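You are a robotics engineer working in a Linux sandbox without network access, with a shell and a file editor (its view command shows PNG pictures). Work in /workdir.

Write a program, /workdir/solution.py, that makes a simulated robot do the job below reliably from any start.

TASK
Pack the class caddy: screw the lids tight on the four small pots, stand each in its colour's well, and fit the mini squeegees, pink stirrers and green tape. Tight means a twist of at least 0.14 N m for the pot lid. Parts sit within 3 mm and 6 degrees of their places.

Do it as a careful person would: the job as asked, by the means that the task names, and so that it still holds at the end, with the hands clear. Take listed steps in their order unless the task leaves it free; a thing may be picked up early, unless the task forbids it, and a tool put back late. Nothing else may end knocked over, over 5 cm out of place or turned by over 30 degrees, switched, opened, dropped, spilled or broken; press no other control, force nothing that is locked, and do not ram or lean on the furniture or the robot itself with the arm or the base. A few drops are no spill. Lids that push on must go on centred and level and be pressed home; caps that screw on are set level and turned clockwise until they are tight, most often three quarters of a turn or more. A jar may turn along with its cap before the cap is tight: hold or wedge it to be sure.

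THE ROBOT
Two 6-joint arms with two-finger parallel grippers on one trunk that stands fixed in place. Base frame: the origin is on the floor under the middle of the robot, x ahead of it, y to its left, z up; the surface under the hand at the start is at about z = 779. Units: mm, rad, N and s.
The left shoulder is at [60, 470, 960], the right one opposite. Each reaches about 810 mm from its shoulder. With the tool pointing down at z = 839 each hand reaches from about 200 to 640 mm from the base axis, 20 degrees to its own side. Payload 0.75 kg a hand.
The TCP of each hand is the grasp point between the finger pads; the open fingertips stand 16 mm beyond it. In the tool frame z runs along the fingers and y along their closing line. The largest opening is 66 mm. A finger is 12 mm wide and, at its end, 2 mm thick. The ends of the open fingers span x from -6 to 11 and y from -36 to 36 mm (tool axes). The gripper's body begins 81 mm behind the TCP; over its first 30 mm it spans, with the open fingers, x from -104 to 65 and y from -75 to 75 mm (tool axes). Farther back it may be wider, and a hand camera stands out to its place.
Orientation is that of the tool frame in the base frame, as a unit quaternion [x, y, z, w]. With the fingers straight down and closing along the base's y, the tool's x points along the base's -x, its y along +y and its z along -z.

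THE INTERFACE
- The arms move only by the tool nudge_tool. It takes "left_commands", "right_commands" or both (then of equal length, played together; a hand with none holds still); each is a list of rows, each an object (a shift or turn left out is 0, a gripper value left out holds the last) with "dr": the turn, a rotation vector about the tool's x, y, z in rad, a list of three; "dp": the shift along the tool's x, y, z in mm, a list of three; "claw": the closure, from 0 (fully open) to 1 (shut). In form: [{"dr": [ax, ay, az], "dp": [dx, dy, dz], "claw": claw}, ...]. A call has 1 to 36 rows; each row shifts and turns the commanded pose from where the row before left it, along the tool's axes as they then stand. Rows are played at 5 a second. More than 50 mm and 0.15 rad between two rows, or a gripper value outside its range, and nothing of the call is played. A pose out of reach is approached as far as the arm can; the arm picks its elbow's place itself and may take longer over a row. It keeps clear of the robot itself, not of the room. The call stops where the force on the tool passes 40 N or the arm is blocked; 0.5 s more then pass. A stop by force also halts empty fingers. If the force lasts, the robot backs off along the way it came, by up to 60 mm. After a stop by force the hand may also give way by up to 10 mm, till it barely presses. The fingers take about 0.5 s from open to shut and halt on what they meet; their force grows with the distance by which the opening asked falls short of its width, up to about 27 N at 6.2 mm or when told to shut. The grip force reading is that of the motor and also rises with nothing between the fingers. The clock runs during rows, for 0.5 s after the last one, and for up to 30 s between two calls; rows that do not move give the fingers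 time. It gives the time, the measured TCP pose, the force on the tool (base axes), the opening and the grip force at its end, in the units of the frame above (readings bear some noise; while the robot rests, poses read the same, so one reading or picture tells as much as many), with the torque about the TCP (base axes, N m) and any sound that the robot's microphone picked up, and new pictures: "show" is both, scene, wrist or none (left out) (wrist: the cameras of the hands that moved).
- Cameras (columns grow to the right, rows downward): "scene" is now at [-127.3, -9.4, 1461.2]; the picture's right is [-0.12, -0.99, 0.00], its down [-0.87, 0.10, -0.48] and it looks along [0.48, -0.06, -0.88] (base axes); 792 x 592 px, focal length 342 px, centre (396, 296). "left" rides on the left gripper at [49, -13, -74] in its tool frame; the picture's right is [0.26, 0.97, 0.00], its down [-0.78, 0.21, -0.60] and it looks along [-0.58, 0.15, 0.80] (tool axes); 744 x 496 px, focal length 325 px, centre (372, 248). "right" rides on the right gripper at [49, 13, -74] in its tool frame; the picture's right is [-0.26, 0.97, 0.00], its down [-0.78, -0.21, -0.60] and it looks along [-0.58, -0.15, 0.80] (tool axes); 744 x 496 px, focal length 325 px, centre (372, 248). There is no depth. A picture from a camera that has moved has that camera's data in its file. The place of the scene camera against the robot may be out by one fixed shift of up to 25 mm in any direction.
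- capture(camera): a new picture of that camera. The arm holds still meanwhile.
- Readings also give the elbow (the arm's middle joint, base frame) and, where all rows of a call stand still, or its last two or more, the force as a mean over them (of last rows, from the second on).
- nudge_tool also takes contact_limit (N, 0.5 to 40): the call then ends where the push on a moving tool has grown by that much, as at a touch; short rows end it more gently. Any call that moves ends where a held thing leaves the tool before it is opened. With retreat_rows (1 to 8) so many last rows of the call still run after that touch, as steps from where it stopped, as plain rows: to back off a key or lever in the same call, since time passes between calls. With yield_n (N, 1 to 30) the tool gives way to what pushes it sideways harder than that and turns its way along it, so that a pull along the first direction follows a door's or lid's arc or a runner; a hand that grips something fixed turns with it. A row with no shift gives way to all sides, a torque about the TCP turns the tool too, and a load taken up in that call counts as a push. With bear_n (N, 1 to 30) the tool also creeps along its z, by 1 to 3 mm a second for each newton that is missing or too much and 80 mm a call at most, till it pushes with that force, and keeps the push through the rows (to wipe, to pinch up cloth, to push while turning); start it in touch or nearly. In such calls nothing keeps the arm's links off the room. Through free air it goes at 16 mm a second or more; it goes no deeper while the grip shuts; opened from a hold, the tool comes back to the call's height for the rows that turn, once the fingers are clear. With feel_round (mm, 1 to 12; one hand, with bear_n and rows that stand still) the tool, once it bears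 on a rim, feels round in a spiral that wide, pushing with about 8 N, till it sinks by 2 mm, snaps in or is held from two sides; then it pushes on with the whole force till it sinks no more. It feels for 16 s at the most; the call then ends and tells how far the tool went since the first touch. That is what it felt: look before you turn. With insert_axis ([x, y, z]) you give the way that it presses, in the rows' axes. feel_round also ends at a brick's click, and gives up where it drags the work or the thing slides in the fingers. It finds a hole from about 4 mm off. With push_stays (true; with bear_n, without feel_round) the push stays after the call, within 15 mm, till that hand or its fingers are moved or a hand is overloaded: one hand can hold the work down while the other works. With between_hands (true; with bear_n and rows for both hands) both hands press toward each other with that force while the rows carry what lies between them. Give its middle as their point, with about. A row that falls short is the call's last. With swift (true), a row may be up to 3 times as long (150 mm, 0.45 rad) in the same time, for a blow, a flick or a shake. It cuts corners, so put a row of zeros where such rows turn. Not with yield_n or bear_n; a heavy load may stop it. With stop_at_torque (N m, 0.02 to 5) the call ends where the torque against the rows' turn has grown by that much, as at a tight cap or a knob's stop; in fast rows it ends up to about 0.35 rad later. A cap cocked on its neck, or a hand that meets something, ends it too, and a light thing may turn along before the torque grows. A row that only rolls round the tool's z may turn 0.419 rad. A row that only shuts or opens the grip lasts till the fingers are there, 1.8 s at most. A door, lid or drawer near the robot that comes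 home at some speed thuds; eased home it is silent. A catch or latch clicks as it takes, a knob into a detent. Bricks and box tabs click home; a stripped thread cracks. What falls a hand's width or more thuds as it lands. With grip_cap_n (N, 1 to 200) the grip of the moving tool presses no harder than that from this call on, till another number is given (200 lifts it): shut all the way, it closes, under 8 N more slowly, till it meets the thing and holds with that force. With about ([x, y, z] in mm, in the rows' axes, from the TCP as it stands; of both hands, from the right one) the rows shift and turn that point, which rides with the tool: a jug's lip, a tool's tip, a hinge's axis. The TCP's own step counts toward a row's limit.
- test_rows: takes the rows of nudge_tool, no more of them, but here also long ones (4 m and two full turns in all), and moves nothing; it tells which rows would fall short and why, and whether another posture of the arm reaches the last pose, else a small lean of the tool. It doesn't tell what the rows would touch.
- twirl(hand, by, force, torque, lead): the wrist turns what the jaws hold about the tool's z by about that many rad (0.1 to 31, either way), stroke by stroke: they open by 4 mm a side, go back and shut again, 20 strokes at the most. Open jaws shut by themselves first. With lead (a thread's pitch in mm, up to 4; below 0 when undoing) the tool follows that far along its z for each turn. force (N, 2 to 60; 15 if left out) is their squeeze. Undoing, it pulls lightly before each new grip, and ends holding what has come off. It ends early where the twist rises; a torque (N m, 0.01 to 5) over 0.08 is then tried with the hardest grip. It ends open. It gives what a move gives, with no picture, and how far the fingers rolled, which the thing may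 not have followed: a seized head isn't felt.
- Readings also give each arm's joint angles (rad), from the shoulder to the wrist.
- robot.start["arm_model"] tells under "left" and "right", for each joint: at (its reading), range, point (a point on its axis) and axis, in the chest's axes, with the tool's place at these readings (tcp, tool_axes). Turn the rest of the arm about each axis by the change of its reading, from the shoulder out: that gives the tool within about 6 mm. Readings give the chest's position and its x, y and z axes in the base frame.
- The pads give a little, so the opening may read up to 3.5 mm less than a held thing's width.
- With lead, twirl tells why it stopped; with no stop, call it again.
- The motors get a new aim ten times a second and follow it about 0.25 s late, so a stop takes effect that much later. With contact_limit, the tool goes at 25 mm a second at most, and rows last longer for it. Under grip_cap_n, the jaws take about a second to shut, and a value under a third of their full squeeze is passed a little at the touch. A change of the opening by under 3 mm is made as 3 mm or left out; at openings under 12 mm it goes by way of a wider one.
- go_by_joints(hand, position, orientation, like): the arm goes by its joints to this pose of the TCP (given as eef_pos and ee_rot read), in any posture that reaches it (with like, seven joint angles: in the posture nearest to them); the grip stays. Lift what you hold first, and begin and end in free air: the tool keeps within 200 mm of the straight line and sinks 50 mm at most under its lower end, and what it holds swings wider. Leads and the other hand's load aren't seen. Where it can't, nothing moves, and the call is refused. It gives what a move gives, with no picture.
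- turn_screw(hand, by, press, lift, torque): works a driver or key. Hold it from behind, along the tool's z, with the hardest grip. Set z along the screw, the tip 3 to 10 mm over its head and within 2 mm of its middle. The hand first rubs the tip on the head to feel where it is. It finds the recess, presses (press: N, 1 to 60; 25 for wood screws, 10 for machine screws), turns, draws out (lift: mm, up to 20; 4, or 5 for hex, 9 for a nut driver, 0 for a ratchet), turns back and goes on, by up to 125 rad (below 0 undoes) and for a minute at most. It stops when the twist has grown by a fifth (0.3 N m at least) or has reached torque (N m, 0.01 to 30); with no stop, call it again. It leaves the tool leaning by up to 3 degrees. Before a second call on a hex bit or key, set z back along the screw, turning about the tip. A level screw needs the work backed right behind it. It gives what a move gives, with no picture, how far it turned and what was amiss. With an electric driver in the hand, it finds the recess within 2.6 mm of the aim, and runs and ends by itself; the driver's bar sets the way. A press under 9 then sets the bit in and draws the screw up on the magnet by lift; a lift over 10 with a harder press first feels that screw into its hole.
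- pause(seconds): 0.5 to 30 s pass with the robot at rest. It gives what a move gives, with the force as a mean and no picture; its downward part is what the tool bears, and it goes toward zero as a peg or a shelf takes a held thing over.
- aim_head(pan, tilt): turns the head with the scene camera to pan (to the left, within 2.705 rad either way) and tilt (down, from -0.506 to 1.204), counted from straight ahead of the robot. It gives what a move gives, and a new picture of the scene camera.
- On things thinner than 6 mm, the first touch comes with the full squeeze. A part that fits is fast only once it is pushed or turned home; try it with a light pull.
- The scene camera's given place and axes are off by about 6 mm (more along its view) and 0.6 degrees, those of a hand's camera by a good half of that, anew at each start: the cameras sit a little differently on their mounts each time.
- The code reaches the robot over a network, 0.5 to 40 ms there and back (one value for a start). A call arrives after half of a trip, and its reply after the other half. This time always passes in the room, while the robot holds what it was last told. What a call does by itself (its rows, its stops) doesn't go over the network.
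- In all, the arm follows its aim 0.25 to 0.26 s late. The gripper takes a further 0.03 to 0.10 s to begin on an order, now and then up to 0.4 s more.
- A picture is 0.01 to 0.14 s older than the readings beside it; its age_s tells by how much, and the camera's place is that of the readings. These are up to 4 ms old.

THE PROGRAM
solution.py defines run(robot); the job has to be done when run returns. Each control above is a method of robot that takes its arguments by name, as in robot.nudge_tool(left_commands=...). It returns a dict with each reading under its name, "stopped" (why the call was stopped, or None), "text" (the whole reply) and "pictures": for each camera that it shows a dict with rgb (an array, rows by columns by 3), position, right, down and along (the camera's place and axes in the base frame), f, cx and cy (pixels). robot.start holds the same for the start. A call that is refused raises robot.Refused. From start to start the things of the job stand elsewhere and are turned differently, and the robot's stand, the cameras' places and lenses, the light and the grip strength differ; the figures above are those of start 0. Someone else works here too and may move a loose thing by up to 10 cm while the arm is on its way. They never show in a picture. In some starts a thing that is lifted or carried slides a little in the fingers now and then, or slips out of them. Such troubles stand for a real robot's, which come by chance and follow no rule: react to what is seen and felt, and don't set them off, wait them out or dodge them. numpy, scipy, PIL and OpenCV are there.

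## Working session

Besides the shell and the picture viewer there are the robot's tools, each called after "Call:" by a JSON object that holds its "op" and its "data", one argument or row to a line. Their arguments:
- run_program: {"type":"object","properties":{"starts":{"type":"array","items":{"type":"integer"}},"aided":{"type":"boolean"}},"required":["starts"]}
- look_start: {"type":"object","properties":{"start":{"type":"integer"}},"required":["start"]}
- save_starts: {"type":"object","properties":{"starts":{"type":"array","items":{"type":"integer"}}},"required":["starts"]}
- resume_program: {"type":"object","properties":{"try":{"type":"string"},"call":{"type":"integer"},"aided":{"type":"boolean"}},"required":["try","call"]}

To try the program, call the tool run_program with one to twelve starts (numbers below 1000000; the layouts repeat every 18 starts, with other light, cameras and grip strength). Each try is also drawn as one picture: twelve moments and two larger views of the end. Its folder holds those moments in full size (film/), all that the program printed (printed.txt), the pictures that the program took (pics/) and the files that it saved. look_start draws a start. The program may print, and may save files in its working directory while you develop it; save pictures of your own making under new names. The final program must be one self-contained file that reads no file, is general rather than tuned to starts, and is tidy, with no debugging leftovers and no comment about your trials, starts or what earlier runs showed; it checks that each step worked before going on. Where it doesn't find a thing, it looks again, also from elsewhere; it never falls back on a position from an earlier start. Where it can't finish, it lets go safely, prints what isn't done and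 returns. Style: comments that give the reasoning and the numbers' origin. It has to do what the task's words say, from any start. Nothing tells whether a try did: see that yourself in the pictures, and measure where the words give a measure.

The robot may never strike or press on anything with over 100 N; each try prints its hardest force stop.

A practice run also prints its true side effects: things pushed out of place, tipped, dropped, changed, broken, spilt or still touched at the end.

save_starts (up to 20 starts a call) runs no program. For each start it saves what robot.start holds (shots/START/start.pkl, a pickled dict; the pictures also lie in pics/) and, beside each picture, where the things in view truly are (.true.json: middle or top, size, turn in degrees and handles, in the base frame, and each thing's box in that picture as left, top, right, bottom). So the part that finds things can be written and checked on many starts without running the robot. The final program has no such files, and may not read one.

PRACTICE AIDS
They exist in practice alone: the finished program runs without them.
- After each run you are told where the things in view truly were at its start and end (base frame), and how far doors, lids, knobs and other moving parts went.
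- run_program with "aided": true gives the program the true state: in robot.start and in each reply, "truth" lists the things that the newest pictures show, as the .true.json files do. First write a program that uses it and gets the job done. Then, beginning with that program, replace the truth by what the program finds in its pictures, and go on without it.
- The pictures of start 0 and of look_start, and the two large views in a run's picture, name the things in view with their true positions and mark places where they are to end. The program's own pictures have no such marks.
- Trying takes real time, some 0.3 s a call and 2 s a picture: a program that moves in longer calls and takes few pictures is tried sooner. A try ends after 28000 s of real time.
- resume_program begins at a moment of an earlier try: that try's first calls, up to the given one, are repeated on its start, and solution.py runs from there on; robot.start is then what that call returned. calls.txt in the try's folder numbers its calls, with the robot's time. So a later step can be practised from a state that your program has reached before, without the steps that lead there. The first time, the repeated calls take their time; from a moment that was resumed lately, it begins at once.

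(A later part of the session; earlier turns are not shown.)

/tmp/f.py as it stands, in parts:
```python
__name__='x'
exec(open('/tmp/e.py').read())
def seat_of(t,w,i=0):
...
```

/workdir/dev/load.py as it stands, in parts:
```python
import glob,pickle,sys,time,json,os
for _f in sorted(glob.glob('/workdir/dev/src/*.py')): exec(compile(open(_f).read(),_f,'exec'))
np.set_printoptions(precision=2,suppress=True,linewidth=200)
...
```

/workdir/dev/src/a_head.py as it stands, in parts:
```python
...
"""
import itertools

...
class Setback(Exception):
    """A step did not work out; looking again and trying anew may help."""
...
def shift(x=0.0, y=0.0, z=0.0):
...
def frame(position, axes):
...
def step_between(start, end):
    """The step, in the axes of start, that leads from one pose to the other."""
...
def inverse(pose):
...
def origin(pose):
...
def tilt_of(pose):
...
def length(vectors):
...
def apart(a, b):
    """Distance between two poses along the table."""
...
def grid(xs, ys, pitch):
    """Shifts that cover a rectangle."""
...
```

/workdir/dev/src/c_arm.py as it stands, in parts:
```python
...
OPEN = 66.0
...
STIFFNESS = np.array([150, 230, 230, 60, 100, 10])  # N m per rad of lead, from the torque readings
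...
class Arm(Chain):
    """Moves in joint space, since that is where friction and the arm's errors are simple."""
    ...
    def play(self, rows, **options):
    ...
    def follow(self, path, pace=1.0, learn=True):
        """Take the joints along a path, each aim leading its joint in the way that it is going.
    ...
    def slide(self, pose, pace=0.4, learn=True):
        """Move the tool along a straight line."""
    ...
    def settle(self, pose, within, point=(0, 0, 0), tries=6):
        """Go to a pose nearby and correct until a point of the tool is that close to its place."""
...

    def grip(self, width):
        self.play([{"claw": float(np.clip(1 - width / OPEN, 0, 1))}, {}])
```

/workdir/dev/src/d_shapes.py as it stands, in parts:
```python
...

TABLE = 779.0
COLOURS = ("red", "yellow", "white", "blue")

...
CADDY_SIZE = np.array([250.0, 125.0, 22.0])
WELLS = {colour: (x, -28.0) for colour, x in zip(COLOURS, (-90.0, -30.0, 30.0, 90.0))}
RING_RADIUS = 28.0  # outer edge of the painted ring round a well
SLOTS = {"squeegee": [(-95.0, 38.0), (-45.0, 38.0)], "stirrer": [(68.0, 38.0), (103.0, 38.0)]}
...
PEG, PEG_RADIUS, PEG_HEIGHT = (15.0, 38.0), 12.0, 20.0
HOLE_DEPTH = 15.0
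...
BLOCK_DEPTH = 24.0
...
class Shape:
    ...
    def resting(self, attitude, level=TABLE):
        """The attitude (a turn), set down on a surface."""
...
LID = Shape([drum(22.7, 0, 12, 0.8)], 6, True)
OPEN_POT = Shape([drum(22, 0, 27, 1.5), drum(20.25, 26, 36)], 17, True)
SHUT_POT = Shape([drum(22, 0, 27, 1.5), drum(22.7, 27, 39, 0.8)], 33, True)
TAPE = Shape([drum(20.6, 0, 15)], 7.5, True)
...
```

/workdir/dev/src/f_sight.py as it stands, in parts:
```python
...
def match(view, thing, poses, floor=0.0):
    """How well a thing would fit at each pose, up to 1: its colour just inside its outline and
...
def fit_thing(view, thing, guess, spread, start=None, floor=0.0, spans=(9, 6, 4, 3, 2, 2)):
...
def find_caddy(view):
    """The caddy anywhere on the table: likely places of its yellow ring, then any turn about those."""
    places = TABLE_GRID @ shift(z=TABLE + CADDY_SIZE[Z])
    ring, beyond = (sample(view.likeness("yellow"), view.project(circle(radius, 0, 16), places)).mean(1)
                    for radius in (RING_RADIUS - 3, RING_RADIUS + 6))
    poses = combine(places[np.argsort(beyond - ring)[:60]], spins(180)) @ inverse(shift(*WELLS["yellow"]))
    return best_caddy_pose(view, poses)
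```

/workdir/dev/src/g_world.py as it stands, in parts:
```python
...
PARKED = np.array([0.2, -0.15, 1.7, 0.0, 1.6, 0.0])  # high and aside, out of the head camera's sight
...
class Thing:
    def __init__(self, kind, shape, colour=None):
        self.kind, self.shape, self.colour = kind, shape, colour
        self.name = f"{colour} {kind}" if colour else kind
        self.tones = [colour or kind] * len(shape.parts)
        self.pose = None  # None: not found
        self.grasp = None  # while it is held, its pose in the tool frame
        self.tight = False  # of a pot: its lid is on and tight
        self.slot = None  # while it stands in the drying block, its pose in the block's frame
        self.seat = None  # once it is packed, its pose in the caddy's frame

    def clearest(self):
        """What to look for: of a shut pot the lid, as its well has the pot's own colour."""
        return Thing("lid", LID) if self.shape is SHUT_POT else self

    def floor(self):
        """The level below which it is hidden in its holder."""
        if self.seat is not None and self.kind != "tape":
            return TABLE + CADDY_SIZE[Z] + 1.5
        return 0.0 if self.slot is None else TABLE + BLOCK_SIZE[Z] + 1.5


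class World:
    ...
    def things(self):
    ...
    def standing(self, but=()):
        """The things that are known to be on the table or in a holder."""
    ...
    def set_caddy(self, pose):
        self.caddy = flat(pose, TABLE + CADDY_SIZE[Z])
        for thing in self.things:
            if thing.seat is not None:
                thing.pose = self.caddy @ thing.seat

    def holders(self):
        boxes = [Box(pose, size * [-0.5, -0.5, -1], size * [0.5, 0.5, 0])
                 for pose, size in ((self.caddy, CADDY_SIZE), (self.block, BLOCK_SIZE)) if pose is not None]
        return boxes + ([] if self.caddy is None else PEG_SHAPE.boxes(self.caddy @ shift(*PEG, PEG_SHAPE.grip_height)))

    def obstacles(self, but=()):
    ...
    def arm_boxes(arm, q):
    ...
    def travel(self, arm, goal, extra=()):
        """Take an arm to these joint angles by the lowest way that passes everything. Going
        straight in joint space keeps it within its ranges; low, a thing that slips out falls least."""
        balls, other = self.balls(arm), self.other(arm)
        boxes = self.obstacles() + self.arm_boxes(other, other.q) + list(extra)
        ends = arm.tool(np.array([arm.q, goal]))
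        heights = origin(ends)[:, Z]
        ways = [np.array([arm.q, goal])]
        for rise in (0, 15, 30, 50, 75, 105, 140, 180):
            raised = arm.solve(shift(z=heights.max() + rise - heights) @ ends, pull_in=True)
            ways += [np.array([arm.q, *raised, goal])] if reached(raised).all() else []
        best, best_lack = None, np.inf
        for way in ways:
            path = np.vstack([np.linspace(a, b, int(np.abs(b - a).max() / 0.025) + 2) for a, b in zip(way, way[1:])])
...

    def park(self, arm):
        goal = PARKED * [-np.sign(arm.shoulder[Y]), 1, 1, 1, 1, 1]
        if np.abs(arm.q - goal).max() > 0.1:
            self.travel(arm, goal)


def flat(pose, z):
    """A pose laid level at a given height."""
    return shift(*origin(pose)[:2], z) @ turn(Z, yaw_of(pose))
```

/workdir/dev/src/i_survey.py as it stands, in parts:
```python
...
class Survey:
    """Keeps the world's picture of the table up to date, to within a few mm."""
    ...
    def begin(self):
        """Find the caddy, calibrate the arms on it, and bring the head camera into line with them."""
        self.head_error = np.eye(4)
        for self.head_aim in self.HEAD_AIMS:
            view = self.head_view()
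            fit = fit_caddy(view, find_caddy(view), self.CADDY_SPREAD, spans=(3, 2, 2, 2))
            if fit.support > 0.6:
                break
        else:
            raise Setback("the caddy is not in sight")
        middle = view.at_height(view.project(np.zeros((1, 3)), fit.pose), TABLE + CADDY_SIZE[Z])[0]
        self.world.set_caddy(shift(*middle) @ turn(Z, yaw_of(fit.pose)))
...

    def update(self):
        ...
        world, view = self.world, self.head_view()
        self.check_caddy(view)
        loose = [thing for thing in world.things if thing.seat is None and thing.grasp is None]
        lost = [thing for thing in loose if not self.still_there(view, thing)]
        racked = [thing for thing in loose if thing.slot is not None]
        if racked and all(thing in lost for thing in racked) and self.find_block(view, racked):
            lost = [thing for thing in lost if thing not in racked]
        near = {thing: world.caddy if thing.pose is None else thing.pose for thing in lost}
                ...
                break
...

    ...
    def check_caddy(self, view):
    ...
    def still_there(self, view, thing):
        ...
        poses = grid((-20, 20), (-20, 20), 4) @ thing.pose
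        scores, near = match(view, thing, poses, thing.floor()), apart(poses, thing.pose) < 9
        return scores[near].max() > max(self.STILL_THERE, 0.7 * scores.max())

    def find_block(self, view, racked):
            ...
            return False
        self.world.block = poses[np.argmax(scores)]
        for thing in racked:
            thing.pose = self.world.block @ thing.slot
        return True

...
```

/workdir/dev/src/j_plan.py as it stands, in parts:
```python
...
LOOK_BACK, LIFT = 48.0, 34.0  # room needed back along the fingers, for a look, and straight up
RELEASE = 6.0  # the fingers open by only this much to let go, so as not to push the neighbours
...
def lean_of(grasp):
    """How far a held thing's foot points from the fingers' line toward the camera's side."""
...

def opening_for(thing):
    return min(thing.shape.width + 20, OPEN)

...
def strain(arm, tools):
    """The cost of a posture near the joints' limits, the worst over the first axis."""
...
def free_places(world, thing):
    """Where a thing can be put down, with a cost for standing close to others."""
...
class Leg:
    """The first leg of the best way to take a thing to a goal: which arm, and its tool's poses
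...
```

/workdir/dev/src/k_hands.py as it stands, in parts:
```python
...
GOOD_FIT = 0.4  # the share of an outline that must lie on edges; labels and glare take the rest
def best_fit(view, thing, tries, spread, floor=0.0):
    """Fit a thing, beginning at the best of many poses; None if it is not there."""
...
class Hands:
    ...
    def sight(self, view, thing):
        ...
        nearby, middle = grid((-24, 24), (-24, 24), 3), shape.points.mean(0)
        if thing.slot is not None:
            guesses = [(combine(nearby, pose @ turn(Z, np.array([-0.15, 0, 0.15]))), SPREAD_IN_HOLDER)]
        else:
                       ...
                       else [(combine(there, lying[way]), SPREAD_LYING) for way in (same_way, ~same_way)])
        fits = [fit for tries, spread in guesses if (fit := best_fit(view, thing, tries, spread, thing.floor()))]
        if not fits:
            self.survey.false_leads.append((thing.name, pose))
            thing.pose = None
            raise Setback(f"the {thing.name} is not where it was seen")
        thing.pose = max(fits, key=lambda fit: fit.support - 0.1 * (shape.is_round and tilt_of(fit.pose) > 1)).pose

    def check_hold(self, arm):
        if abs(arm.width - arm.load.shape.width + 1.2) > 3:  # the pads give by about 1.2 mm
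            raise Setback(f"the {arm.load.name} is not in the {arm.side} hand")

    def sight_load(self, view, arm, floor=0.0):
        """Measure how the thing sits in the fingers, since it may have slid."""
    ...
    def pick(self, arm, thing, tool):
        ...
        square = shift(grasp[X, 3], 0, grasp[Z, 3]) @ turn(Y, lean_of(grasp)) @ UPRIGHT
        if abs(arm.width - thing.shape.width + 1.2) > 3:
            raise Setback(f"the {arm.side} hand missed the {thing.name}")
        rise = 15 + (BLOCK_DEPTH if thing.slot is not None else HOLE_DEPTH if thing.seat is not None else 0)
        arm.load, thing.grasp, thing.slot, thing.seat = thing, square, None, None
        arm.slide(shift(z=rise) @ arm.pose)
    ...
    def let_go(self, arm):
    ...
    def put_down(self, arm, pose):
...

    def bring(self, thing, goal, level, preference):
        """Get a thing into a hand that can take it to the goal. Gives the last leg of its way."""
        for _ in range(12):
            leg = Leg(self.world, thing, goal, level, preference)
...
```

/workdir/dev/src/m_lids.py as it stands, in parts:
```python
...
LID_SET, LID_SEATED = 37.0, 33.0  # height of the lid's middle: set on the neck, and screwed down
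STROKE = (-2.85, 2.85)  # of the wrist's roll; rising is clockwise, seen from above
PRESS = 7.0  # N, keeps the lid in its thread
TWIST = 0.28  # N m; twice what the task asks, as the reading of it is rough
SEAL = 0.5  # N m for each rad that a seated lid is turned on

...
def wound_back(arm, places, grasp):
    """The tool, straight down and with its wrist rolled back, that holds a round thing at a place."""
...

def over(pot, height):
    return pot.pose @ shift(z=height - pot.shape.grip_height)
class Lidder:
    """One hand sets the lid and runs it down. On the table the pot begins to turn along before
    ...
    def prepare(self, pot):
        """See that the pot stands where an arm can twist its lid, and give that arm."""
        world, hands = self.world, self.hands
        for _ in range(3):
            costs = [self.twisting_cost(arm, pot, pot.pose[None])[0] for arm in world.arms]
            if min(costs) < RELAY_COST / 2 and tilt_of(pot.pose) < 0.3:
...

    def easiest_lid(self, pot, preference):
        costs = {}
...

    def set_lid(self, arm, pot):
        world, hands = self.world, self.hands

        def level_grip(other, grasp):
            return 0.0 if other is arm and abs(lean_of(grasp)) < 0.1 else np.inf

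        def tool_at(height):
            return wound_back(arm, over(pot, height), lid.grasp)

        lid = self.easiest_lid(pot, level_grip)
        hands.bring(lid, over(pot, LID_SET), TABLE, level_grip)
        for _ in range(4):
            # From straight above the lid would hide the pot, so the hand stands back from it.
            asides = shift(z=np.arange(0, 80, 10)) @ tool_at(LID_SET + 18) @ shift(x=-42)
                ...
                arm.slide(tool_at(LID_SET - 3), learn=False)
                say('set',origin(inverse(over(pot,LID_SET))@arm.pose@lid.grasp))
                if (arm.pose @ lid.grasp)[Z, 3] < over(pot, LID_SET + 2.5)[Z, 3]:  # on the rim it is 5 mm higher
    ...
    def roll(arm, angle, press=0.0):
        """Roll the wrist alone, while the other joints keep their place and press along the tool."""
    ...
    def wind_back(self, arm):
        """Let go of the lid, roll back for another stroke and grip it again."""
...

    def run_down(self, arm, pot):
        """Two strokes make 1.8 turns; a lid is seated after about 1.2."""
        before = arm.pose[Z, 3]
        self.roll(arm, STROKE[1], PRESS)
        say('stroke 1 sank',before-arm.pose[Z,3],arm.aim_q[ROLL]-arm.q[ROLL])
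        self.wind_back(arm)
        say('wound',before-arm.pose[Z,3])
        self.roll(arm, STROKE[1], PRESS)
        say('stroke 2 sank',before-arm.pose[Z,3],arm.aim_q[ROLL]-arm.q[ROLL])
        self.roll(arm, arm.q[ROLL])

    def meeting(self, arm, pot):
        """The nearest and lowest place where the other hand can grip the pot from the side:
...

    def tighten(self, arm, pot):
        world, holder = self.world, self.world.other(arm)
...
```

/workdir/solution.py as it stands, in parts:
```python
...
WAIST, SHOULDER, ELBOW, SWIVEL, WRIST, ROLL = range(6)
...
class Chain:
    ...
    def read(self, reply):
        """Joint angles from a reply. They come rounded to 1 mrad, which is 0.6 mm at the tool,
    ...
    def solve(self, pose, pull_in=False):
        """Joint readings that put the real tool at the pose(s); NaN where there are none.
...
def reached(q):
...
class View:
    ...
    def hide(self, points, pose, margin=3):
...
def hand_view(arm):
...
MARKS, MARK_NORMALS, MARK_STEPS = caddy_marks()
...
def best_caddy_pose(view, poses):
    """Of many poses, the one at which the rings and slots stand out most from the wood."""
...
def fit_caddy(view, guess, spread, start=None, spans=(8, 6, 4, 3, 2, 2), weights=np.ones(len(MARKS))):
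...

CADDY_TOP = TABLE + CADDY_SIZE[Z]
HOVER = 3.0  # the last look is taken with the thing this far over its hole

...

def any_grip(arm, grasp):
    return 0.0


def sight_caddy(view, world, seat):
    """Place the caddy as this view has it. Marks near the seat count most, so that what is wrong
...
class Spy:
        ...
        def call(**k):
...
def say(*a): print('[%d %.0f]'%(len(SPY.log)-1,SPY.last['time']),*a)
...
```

```bash
cd /workdir; cp /tmp/e.py dev/plan_world.py; cp /tmp/f.py dev/plan_dry.py; sed -i "s#/tmp/e.py#/workdir/dev/plan_world.py#" dev/plan_dry.py; (python3 dev/plan_dry.py 0 1 2 3 4 5 6 7 8 > /tmp/p1.txt &  python3 dev/plan_dry.py 9 10 11 12 13 14 15 16 17 > /tmp/p2.txt; wait); cat /tmp/p1.txt /tmp/p2.txt | grep '^   ' | sed 's/>([-0-9,]*)/>/g' | cut -c1-260 | cat -n
```

```text
     1	    |red L-0 c0 |yel L-0 c0 |whi L+8 c0 |blu L+15 c0 |squ R+45> L+45 c2 |squ R-30> L+45 c3 |sti R+15 c0 |sti R-8 c1 |tap R-23 c2 14s
     2	    |red L+8 c0 |yel R+8 c0 |whi L-38 c1 |blu R+38 c1 |squ R+45 c4 |squ R+30 c3 |sti R-0 c0 |sti R-8 c1 |tap R-8 c0 11s
     3	    |red L+8 c0 |yel L+15 c0 |whi L-30 c1 |blu R+15 c0 |squ R-53> L+45 c1 |squ R-30> L+45 c3 |sti R+38 c1 |sti R+30 c2 |tap R+38 c13 11s
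     4	    |red R+15 c0 |yel L-38 c2 |whi R+38 c1 |blu R-0 c0 |squ R+53 c4 |squ R-30 c18 |sti R-8 c0 |sti R-8 c1 |tap R-15 c0 10s
     5	    |red R+38 c1 |yel R+23 c0 |whi R+23 c0 |blu R+38 c1 |squ R+45> L+45 c2 |squ R-30> R+53 c8 |sti R+15 c0 |sti R-8 c1 |tap R-23 c2 11s
     6	    |red L-0 c0 |yel L-0 c0 |whi R+8 c0 |blu L+23 c0 |squ R+45> L+45 c2 |squ R-30> L+53 c4 |sti R+15 c0 |sti R-8 c1 |tap R-23 c2 10s
     7	    |red L-0 c0 |yel L+15 c0 |whi L-30 c0 |blu L-38 c3 |squ R-53> L+45 c1 |squ R-30> L+45 c3 |sti R+53 c2 |sti R+38 c1 |tap L-38 c3 10s
     8	    |red L+15 c0 |yel R+30 c0 |whi R+23 c0 |blu R-45 c2 |squ R-53> L+45 c1 |squ R-30> L+53 c8 |sti R+30 c0 |sti R+23 c2 |tap R-45 c3 12s
     9	    |red L+23 c0 |yel L-38 c1 |whi R+30 c0 |blu R+30 c0 |squ R-60> L+45 c3 |squ FAIL no grip takes the squeegee to its place |sti R+53 c2 |sti R+30 c5 |tap FAIL no grip takes the tape to its place 12s
    10	    |red L+8 c0 |yel L+15 c0 |whi R+30 c0 |blu L-38 c2 |squ R+45> L+45 c1 |squ R-30> L+45 c3 |sti R+45 c2 |sti R+38 c1 |tap R-0> L-45 c9 11s
    11	    |red L-0 c0 |yel L+8 c0 |whi L-23 c0 |blu L-38 c2 |squ R+45> L+45 c1 |squ R-30> L+45 c3 |sti R+45 c2 |sti R+38 c1 |tap L-38 c3 10s
    12	    |red L+15 c0 |yel R+15 c0 |whi R+8 c0 |blu R-38 c1 |squ R-53> L+45 c1 |squ R-30> R+45 c3 |sti R+15 c0 |sti R-8 c1 |tap R-15 c2 9s
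    13	    |red L+23 c0 |yel R-0 c0 |whi R+8 c0 |blu R+30 c0 |squ R+23 c1 |squ R+15 c3 |sti R-0 c0 |sti R-0 c1 |tap R-8 c0 12s
    14	    |red L+8 c0 |yel L+15 c0 |whi L-30 c1 |blu R-0 c0 |squ R-53> L+45 c1 |squ R-30> L+45 c3 |sti R+8 c0 |sti R-8 c1 |tap R-15 c1 12s
    15	    |red L-0 c0 |yel L+8 c0 |whi L+23 c0 |blu R+15 c0 |squ R-53> L+45 c1 |squ R-30> L+45 c3 |sti R+8 c0 |sti R-8 c1 |tap R-15 c1 8s
    16	    |red L+8 c0 |yel L+23 c0 |whi L-38 c1 |blu R+30 c0 |squ R+45> L+45 c1 |squ R-30> L+45 c3 |sti R+30 c1 |sti R+23 c2 |tap R-45 c4 10s
    17	    |red L-0 c0 |yel L-0 c0 |whi L+8 c0 |blu L-23 c0 |squ R+45> L+45 c2 |squ R-30> L+45 c3 |sti R+38 c2 |sti R+30 c2 |tap R-0> L+15 c0 11s
    18	    |red L-0 c0 |yel L+15 c0 |whi R+23 c0 |blu R+8 c0 |squ R+45> L+45 c1 |squ R-30> L+45 c3 |sti R+30 c1 |sti R+23 c2 |tap R+38 c9 11s
```

```bash
cd /workdir; python3 - <<'E'
def sub(p,*pairs):
    p='/workdir/dev/src/'+p;s=open(p).read()
    for a,b in pairs:
        assert s.count(a)==1,(p,a,s.count(a));s=s.replace(a,b)
    open(p,'w').write(s)
sub('d_shapes.py',("TABLE = 779.0\n","TABLE = 779.0\n"),("WELLS = {","CADDY_TOP = TABLE + CADDY_SIZE[Z]\nWELLS = {"))
sub('g_world.py',
("        self.seat = None  # once it is packed, its pose in the caddy's frame\n",
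 "        self.seat = None  # once it is in the caddy, its pose in the caddy's frame\n        self.packed = False  # it has been seen to sit right there\n"),
("return TABLE + CADDY_SIZE[Z] + 1.5","return CADDY_TOP + 1.5"),
("flat(pose, TABLE + CADDY_SIZE[Z])","flat(pose, CADDY_TOP)"),
("    def holders(self):",'''    def set_block(self, pose):
        self.block = pose
        for thing in self.things:
            if thing.slot is not None:
                thing.pose = pose @ thing.slot

    def holders(self):'''),
('''        balls, other = self.balls(arm), self.other(arm)
        boxes = self.obstacles() + self.arm_boxes(other, other.q) + list(extra)
''','''        if not reached(goal):
            raise Setback(f"the {arm.side} arm does not reach there")
        balls, other = self.balls(arm), self.other(arm)
        boxes = self.obstacles() + self.arm_boxes(other, other.q) + list(extra)
        if other.load is not None:
            boxes += other.load.shape.boxes(other.pose @ other.load.grasp)
'''),
('''    def park(self, arm):
        goal = PARKED * [-np.sign(arm.shoulder[Y]), 1, 1, 1, 1, 1]
        if np.abs(arm.q - goal).max() > 0.1:
            self.travel(arm, goal)
''','''    def park(self, arm):
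        if not is_parked(arm):
            self.travel(arm, parked(arm))


def parked(arm):
    return PARKED * [-np.sign(arm.shoulder[Y]), 1, 1, 1, 1, 1]


def is_parked(arm):
    return np.abs(arm.q - parked(arm)).max() < 0.1
'''))
sub('c_arm.py',("    def grip(self, width):",'''    def holds(self, shape):
        return abs(self.width - shape.width + 1.2) < 3  # the pads give by about 1.2 mm

    def grip(self, width):'''))
sub('f_sight.py',("shift(z=TABLE + CADDY_SIZE[Z])","shift(z=CADDY_TOP)"))
sub('i_survey.py',
("TABLE + CADDY_SIZE[Z])[0]","CADDY_TOP)[0]"),
('''        self.check_caddy(view)
        loose =''','''        self.check_caddy(view)
        for thing in world.things:
            if thing.slot is not None and thing.pose is None and world.block is not None:
                thing.pose = world.block @ thing.slot
            if thing.packed: say('  packed',thing.name,self.still_there(view, thing)) if not self.still_there(view, thing) else 0
        loose ='''),
("scores, near = match(view, thing, poses, thing.floor())","scores, near = match(view, thing.clearest(), poses, thing.floor())"),
('''        self.world.block = poses[np.argmax(scores)]
        for thing in racked:
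            thing.pose = self.world.block @ thing.slot
''','''        self.world.set_block(poses[np.argmax(scores)])
'''))
sub('i_survey.py',("match(view, thing.clearest(), poses, thing.floor())","match(view, thing.clearest() if thing.seat is not None else thing, poses, thing.floor())"))
sub('k_hands.py',
('''        if thing.slot is not None:
            guesses''','''        if thing.slot is not None or thing.seat is not None:
            guesses'''),
('''        fits = [fit for tries, spread in guesses if (fit := best_fit(view, thing, tries, spread, thing.floor()))]
''','''        seen = thing if thing.seat is None else thing.clearest()
        fits = [fit for tries, spread in guesses if (fit := best_fit(view, seen, tries, spread, thing.floor()))]
'''),
("            thing.pose = None\n","            thing.pose = thing.seat = None\n"),
('''        thing.pose = max(fits, key=lambda fit: fit.support - 0.1 * (shape.is_round and tilt_of(fit.pose) > 1)).pose
''','''        found = max(fits, key=lambda fit: fit.support - 0.1 * (shape.is_round and tilt_of(fit.pose) > 1)).pose
        if thing.slot is not None:  # the block and the other parts in it go along
            self.world.set_block(shift(*origin(found - self.world.block @ thing.slot)[:2]) @ self.world.block)
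        thing.pose = found
'''),
("        if abs(arm.width - arm.load.shape.width + 1.2) > 3:  # the pads give by about 1.2 mm\n","        if not arm.holds(arm.load.shape):\n"),
("        if abs(arm.width - thing.shape.width + 1.2) > 3:\n","        if not arm.holds(thing.shape):\n"),
("        rise = 15 + (BLOCK_DEPTH if thing.slot is not None else HOLE_DEPTH if thing.seat is not None else 0)\n",
 "        rise = 15 + (0 if thing.slot is None and thing.seat is None else BLOCK_DEPTH)  # the deepest of the holes\n"),
('''    def bring(self, thing, goal, level, preference):
        """Get a thing into a hand that can take it to the goal. Gives the last leg of its way."""
''','''    def set_aside(self, arm):
        """Put what a hand holds down at a free place nearby."""
        thing = arm.load
        places, tolls = free_places(self.world, thing)
        tolls += apart(places, arm.pose) / 100
        try:
            pose = Leg(self.world, thing, places[np.argmin(tolls)], TABLE, any_grip, rest=True).pose
        except Setback:  # it is held too straight to be laid flat, so it goes down as it hangs
            hanging = thing.shape.resting(frame(np.zeros(3), (arm.pose @ thing.grasp)[:3, :3]))
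            places = shift(*origin(places)[:, :2].T) @ hanging
            pose = places[np.argmin(tolls + strain(arm, (places @ inverse(thing.grasp))[None]))]
        self.put_down(arm, pose)

    def back_off(self, arm):
        """After a setback, get a hand clear of what it was working on."""
        arm.play([{}])  # for a fresh reading of the fingers
        thing = arm.load
        if thing is not None and not arm.holds(thing.shape):
            thing.pose = shift(*origin(arm.pose)[:2]) @ thing.shape.lying  # where to search first
            arm.load = thing.grasp = None
        if is_parked(arm):
            return
        if arm.load is None:
            arm.grip(arm.width + RELEASE)
            arm.slide(arm.pose @ shift(z=-LOOK_BACK))
        else:
            arm.slide(shift(z=LIFT) @ arm.pose)

    def easiest(self, things, goal, level, preference):
        """Of things that are alike, the one that is easiest to take to the goal."""
        costs, trouble = {}, Setback(f"no {things[0].name} is in sight")
        for thing in things:
            if thing.grasp is not None:
                return thing
            if thing.pose is not None:
                try:
                    costs[thing] = Leg(self.world, thing, goal, level, preference).cost
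                except Setback as setback:  # hemmed in for now
                    trouble = setback
        if not costs:
            raise trouble
        return min(costs, key=costs.get)

    def bring(self, thing, goal, level, preference):
        """Get a thing into a hand that can take it to the goal. Gives the last leg of its way."""
        for arm in self.world.arms:
            if arm.load not in (None, thing):
                self.set_aside(arm)
'''))
sub('j_plan.py',("def opening_for(thing):",'''def any_grip(arm, grasp):
    return 0.0


def opening_for(thing):'''))
s=open('/workdir/dev/src/m_lids.py').read()
a=s.index("    def easiest_lid(");b=s.index("    def set_lid(")
s=s[:a]+s[b:]
open('/workdir/dev/src/m_lids.py','w').write(s)
sub('m_lids.py',
("def over(pot, height):",'''def level_grip_by(twister):
    return lambda arm, grasp: 0.0 if arm is twister and abs(lean_of(grasp)) < 0.1 else np.inf


def over(pot, height):'''),
('''        def level_grip(other, grasp):
            return 0.0 if other is arm and abs(lean_of(grasp)) < 0.1 else np.inf

''',''),
('''        lid = self.easiest_lid(pot, level_grip)
        hands.bring(lid, over(pot, LID_SET), TABLE, level_grip)
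        for _ in range(4):
''','''        lid = hands.easiest(world.lids, over(pot, LID_SET), TABLE, level_grip_by(arm))
        for _ in range(4):
            hands.bring(lid, over(pot, LID_SET), TABLE, level_grip_by(arm))
'''),
('''        world, hands = self.world, self.hands
        for _ in range(3):
''','''        world, hands = self.world, self.hands
        for _ in range(3):
'''),
('''    def run_down(self, arm, pot):
        """Two strokes make 1.8 turns; a lid is seated after about 1.2."""
        before = arm.pose[Z, 3]
        self.roll(arm, STROKE[1], PRESS)
        say('stroke 1 sank',before-arm.pose[Z,3],arm.aim_q[ROLL]-arm.q[ROLL])
        self.wind_back(arm)
        say('wound',before-arm.pose[Z,3])
        self.roll(arm, STROKE[1], PRESS)
        say('stroke 2 sank',before-arm.pose[Z,3],arm.aim_q[ROLL]-arm.q[ROLL])
        self.roll(arm, arm.q[ROLL])
''','''    def run_down(self, arm):
        """Two strokes make 1.8 turns, and a lid is seated after about 1.2. The pot may be lifted
        by it once it has gone half of the way down."""
        before = arm.pose[Z, 3]
        self.roll(arm, STROKE[1], PRESS)
        for _ in range(3):
            self.wind_back(arm)
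            self.roll(arm, STROKE[1], PRESS)
            say('  sank %.1f'%(before-arm.pose[Z,3]))
            if before - arm.pose[Z, 3] > (LID_SET - LID_SEATED) / 2:
                break
        self.roll(arm, arm.q[ROLL])
'''))
s=open('/workdir/dev/src/m_lids.py').read()
a=s.index("    def tighten(")
s=s[:a]+'''    def twist_by(self, arm, angle):
        """Roll on, and give the wrist's torque: the mean of its reading and of what its lag says."""
        if arm.q[ROLL] + angle > STROKE[1]:
            self.wind_back(arm)
        self.roll(arm, arm.q[ROLL] + angle)
        reading = -np.dot(arm.reply[arm.side + "_ft_torque"], arm.pose[:3, Z])
        return (reading + (arm.aim_q[ROLL] - arm.q[ROLL]) * STIFFNESS[ROLL]) / 2

    def twist_tight(self, arm, pot, friction):
        twists = [0.0]
        # A weak grip may slip a little short of TWIST, and the lid would then walk out of the fingers.
        while twists[-1] < TWIST and min(twists[-4:]) < FIRM_TWIST:
            if len(twists) > 50:
                raise Setback(f"the lid of the {pot.name} does not get tight")
            twists.append(self.twist_by(arm, np.clip(0.7 * (TWIST - twists[-1]) / SEAL, 0.1, 0.3)) - friction)
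        say('  twists',np.array(twists[1:]),'friction %.2f'%friction)
        self.roll(arm, arm.q[ROLL])

    def tighten(self, arm, pot):
        world, holder = self.world, self.world.other(arm)
        place, hold = self.meeting(arm, pot)
        arm.slide(shift(z=15) @ arm.pose)
        world.travel(arm, arm.solve(wound_back(arm, place, pot.grasp)))
        self.hands.sight_load(hand_view(arm), arm)
        arm.slide(wound_back(arm, place, pot.grasp))
        friction = np.mean([self.twist_by(arm, 0.1) for _ in range(3)])  # the wrist's own, as it turns freely
        hold = shift(*origin(arm.pose @ pot.grasp)) @ hold
        holder.grip(OPEN)
        world.travel(holder, holder.solve(hold @ shift(z=-70)))
        holder.settle(hold @ shift(z=-35), 2)
        holder.settle(hold, 1.5)
        holder.grip(0)
        if not holder.holds(OPEN_POT):
            if holder.width < 5 and arm.holds(LID):  # there is nothing under the lid
                arm.load = Thing("lid", LID)
                arm.load.pose, arm.load.grasp = over(pot, LID_SET), pot.grasp
                world.lids.append(arm.load)
                pot.reshape(OPEN_POT)
                pot.grasp = None
            raise Setback(f"the {holder.side} hand missed the {pot.name}")
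        self.twist_tight(arm, pot, friction)
        pot.tight = True
        holder.grip(OPEN)
        holder.slide(holder.pose @ shift(z=-70))
        world.park(holder)

    def shut(self, pot):
        world, hands = self.world, self.hands
        if pot.pose is None:
            raise Setback(f"the {pot.name} is not in sight")
        arm = self.prepare(pot)
        if pot.shape is OPEN_POT:
            lid = self.set_lid(arm, pot)
            world.lids.remove(lid)
            pot.reshape(SHUT_POT)
            arm.load, pot.grasp = pot, lid.grasp
            self.run_down(arm)
        else:
            hands.bring(pot, pot.pose, TABLE, level_grip_by(arm))
        self.tighten(arm, pot)
        hands.put_down(arm, Leg(world, pot, world.caddy @ well_of(pot), CADDY_TOP, any_grip, rest=True).pose)
'''
s=s.replace("SEAL = 0.5 ","FIRM_TWIST = 0.19  # still safely tight, if it is read several times running\nSEAL = 0.5 ")
open('/workdir/dev/src/m_lids.py','w').write(s)
sub('g_world.py',("    def clearest(self):",'''    def reshape(self, shape):
        """A pot has gained or lost its lid."""
        self.pose = self.pose @ shift(z=shape.grip_height - self.shape.grip_height)
        self.shape, self.tones = shape, [self.colour, "lid" if shape is SHUT_POT else self.colour]

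    def clearest(self):'''))
E
cat > dev/src/l_pack.py <<'E'


# ---------------------------------------------------------------------------------------------
# Fitting things into the caddy
# ---------------------------------------------------------------------------------------------

HOVER = 3.0  # the last look is taken with the thing this far over its hole


def well_of(pot):
    return shift(*WELLS[pot.colour], SHUT_POT.grip_height - HOLE_DEPTH)


def tip_in_sight(arm, grasp):
    """A thin part whose foot leans away from the camera is hidden by its own head."""
    return 15.0 * (lean_of(grasp) < -0.2)


def sight_caddy(view, world, seat):
    """Place the caddy as this view has it. Marks near the seat count most, so that what is wrong
    with the arm's calibration is the same for the seat and for the thing above it."""
    for thing in world.standing():
        view.hide(thing.shape.points, thing.pose)
    weights = 0.2 + 1 / (1 + np.square(length(MARKS[:, :2] - origin(seat)[:2]) / 25))
    start = best_caddy_pose(view, world.caddy @ grid((-8, 8), (-8, 8), 1))
    fit = fit_caddy(view, world.caddy, [4, 4, 0.8, 0.004, 0.004, 0.02], start, (5, 4, 3, 2, 2), weights)
    if fit.support < GOOD_FIT or fit.count < 20:
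        say('  caddy fit',fit.support,fit.count)
        raise Setback("the caddy is not where it was seen")
    world.set_caddy(fit.pose)
    return fit.pose


class Fitting:
    """Takes a thing to its seat: by eye as far as that goes, and then by feel.
    Heights are those of the thing's foot over the mouth of its hole, or the top of its peg."""

    def __init__(self, hands, things, seat):
        world, preference = hands.world, any_grip if things[0].shape.is_round else tip_in_sight
        self.hands, self.world, self.seat = hands, world, seat
        self.thing = hands.easiest(things, world.caddy @ seat, CADDY_TOP, preference)
        leg = hands.bring(self.thing, world.caddy @ seat, CADDY_TOP, preference)
        self.arm, self.caddy = leg.arm, world.caddy
        self.depth = PEG_HEIGHT if self.thing is world.tape else HOLE_DEPTH
        self.foot = shift(z=-self.thing.shape.grip_height)
        self.mouth = inverse(self.caddy) @ leg.pose @ self.foot @ shift(z=self.depth)  # turned as the arm likes it

    def tool_at(self, height, x=0.0, y=0.0):
        return self.caddy @ self.mouth @ shift(x, y, height) @ inverse(self.thing.grasp @ self.foot)

    def foot_place(self):
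        return origin(inverse(self.caddy @ self.mouth) @ self.arm.pose @ self.thing.grasp @ self.foot)

    def look(self, floor=0.0):
        view = hand_view(self.arm)
        self.hands.sight_load(view, self.arm, floor)
        self.caddy = sight_caddy(view, self.world, self.seat)

    def enter(self):
        """Get the foot into the mouth. The arm goes astray by a mm or so on its way down, more than
        the holes allow; on the rim it then presses with some 5 N and feels round in a spiral."""
        arm = self.arm
        arm.settle(self.tool_at(HOVER), 0.6, origin(self.thing.grasp @ self.foot))
        self.look()
        self.t=['hover', self.foot_place()]
        if length(self.foot_place()[:2]) > 1.5:
            return False
        arm.slide(self.tool_at(-4.5), learn=False)
        self.t+=['down', self.foot_place()]
        if self.foot_place()[Z] > -3:
            share = np.linspace(0.25, 1, 12)
            angles = np.arange(12) * np.pi / 3
            spiral = self.tool_at(-3.5 - 2.5 * share, 2 * share * np.cos(angles), 2 * share * np.sin(angles))
            arm.follow(arm.solve(spiral), learn=False)
            self.t+=['weave', self.foot_place()]
        return self.foot_place()[Z] < -3

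    def push_home(self):
        """The thing may slide up in the fingers rather than into the hole, so the picture decides."""
        for _ in range(2):
            self.arm.slide(self.tool_at(-self.depth - 2), learn=False)
            self.look(CADDY_TOP + 1.5)
            self.t+=['home', self.foot_place()]
            if not -self.depth + 2.5 < self.foot_place()[Z] < -3:
                break
        return self.foot_place()[Z] < -self.depth + 2.5

    def check_seat(self):
        thing, view = self.thing, hand_view(self.arm)
        fit = fit_thing(view, thing.clearest(), thing.pose, [1.5, 1.5, 4, 0.05, 0.05, 0.03], floor=thing.floor())
        miss = step_between(sight_caddy(view, self.world, self.seat) @ self.seat, fit.pose)
        say('  seat',miss,'%.2f'%fit.support)
        if fit.support < GOOD_FIT or miss[Z] > 3 or length(miss[3:5]) > 0.1:
            raise Setback(f"the {thing.name} does not sit right")
        thing.packed = True

    def run(self):
        arm, thing = self.arm, self.thing
        self.world.travel(arm, arm.solve(self.tool_at(14)))
        self.look()
        for _ in range(8):
            ok=self.enter() and self.push_home()
            say(' ',*self.t,'lean %.2f'%lean_of(thing.grasp))
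            if ok:
                break
            arm.slide(shift(z=max(HOVER - self.foot_place()[Z], 0)) @ arm.pose, learn=False)
        else:
            if thing.shape.is_round:
                self.hands.set_aside(arm)  # for a fresh grip
            raise Setback(f"the {thing.name} would not go into its place")
        thing.seat = self.seat
        self.hands.let_go(arm)
        thing.pose = self.world.caddy @ self.seat
        self.check_seat()
E
cat > dev/src/n_job.py <<'E'


# ---------------------------------------------------------------------------------------------
# The job
# ---------------------------------------------------------------------------------------------

class Job:
    TRIES, ROUNDS = 5, 2

    def __init__(self, robot):
        self.world = World([Arm(robot, side) for side in ("left", "right")])
        self.survey = Survey(robot, self.world)
        self.hands = Hands(self.world, self.survey)
        self.lidder = Lidder(self.hands)
        self.setbacks = (Setback, robot.Refused)
        world = self.world
        # Each seat, with its name and the things that may go there.
        self.seats = [(f"stand the {pot.name} in its well", well_of(pot), [pot]) for pot in world.pots]
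        for parts in world.squeegees, world.stirrers:
            kind, height = parts[0].kind, parts[0].shape.grip_height - HOLE_DEPTH
            self.seats += [(f"fit {kind} {i + 1}", shift(*slot, height), parts) for i, slot in enumerate(SLOTS[kind])]
        self.seats.append(("fit the tape", shift(*PEG, TAPE.grip_height), [world.tape]))

    def open_steps(self):
        """The steps that are not done, in the task's order: their names, and what to call."""
        steps = [(f"tighten a lid on the {pot.name}", partial(self.lidder.shut, pot))
                 for pot in self.world.pots if not pot.tight]
        return steps + [(name, partial(self.pack, things, seat)) for name, seat, things in self.seats
                        if not any(thing.packed and thing.seat is seat for thing in things)]

    def pack(self, things, seat):
        if things[0].kind == "pot" and not things[0].tight:
            raise Setback("its lid is not tight")
        there = [thing for thing in things if thing.seat is seat]
        Fitting(self.hands, there or [thing for thing in things if thing.seat is None], seat).run()

    def attempt(self, name, *actions):
        """Do some actions. After a setback the hands back off, the empty one first, as it may
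        be holding what the other one carries."""
        try:
            for action in actions:
                action()
            return True
        except self.setbacks as setback:
            print(f"{name}: {setback}")
            say('SETBACK',[f.name for f in traceback.extract_tb(setback.__traceback__)][2:])
        for arm in sorted(self.world.arms, key=lambda arm: arm.load is not None):
            try:
                self.hands.back_off(arm)
            except self.setbacks as setback:
                print(f"backing off: {setback}")
        return False

    def work(self):
        failures = Counter()
        for allowed in self.TRIES * np.arange(1, self.ROUNDS + 1):
            while steps := [step for step in self.open_steps() if failures[step[0]] < allowed]:
                name, action = steps[0]
                say(name)
                failures[name] += not self.attempt(name, self.survey.update, action)
            self.survey.false_leads.clear()

    def clear_hands(self):
        for arm in self.world.arms:
            if arm.load is not None:
                self.hands.set_aside(arm)
            self.world.park(arm)

    def run(self):
        if any(self.attempt("find the caddy", self.survey.begin) for _ in range(self.TRIES)):
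            self.work()
        any(self.attempt("clear the hands", self.clear_hands) for _ in range(self.TRIES))
        for name, _ in self.open_steps():
            print("Not done:", name)


def run(robot):
    Job(robot).run()
E
sed -i 's/^import itertools$/import itertools\nfrom collections import Counter\nfrom functools import partial/' dev/src/a_head.py
sed -i "s/            say('lid grasp.*//; s/say('set',origin(inverse(over(pot,LID_SET))@arm.pose@lid.grasp))/say('  set',origin(inverse(over(pot,LID_SET))@arm.pose@lid.grasp),'grasp',origin(lid.grasp),'%.2f'%lean_of(lid.grasp))/" dev/src/m_lids.py
sh dev/mk.sh; python3 -m pyflakes solution.py 2>/dev/null | head
```

```text
(no output)
```

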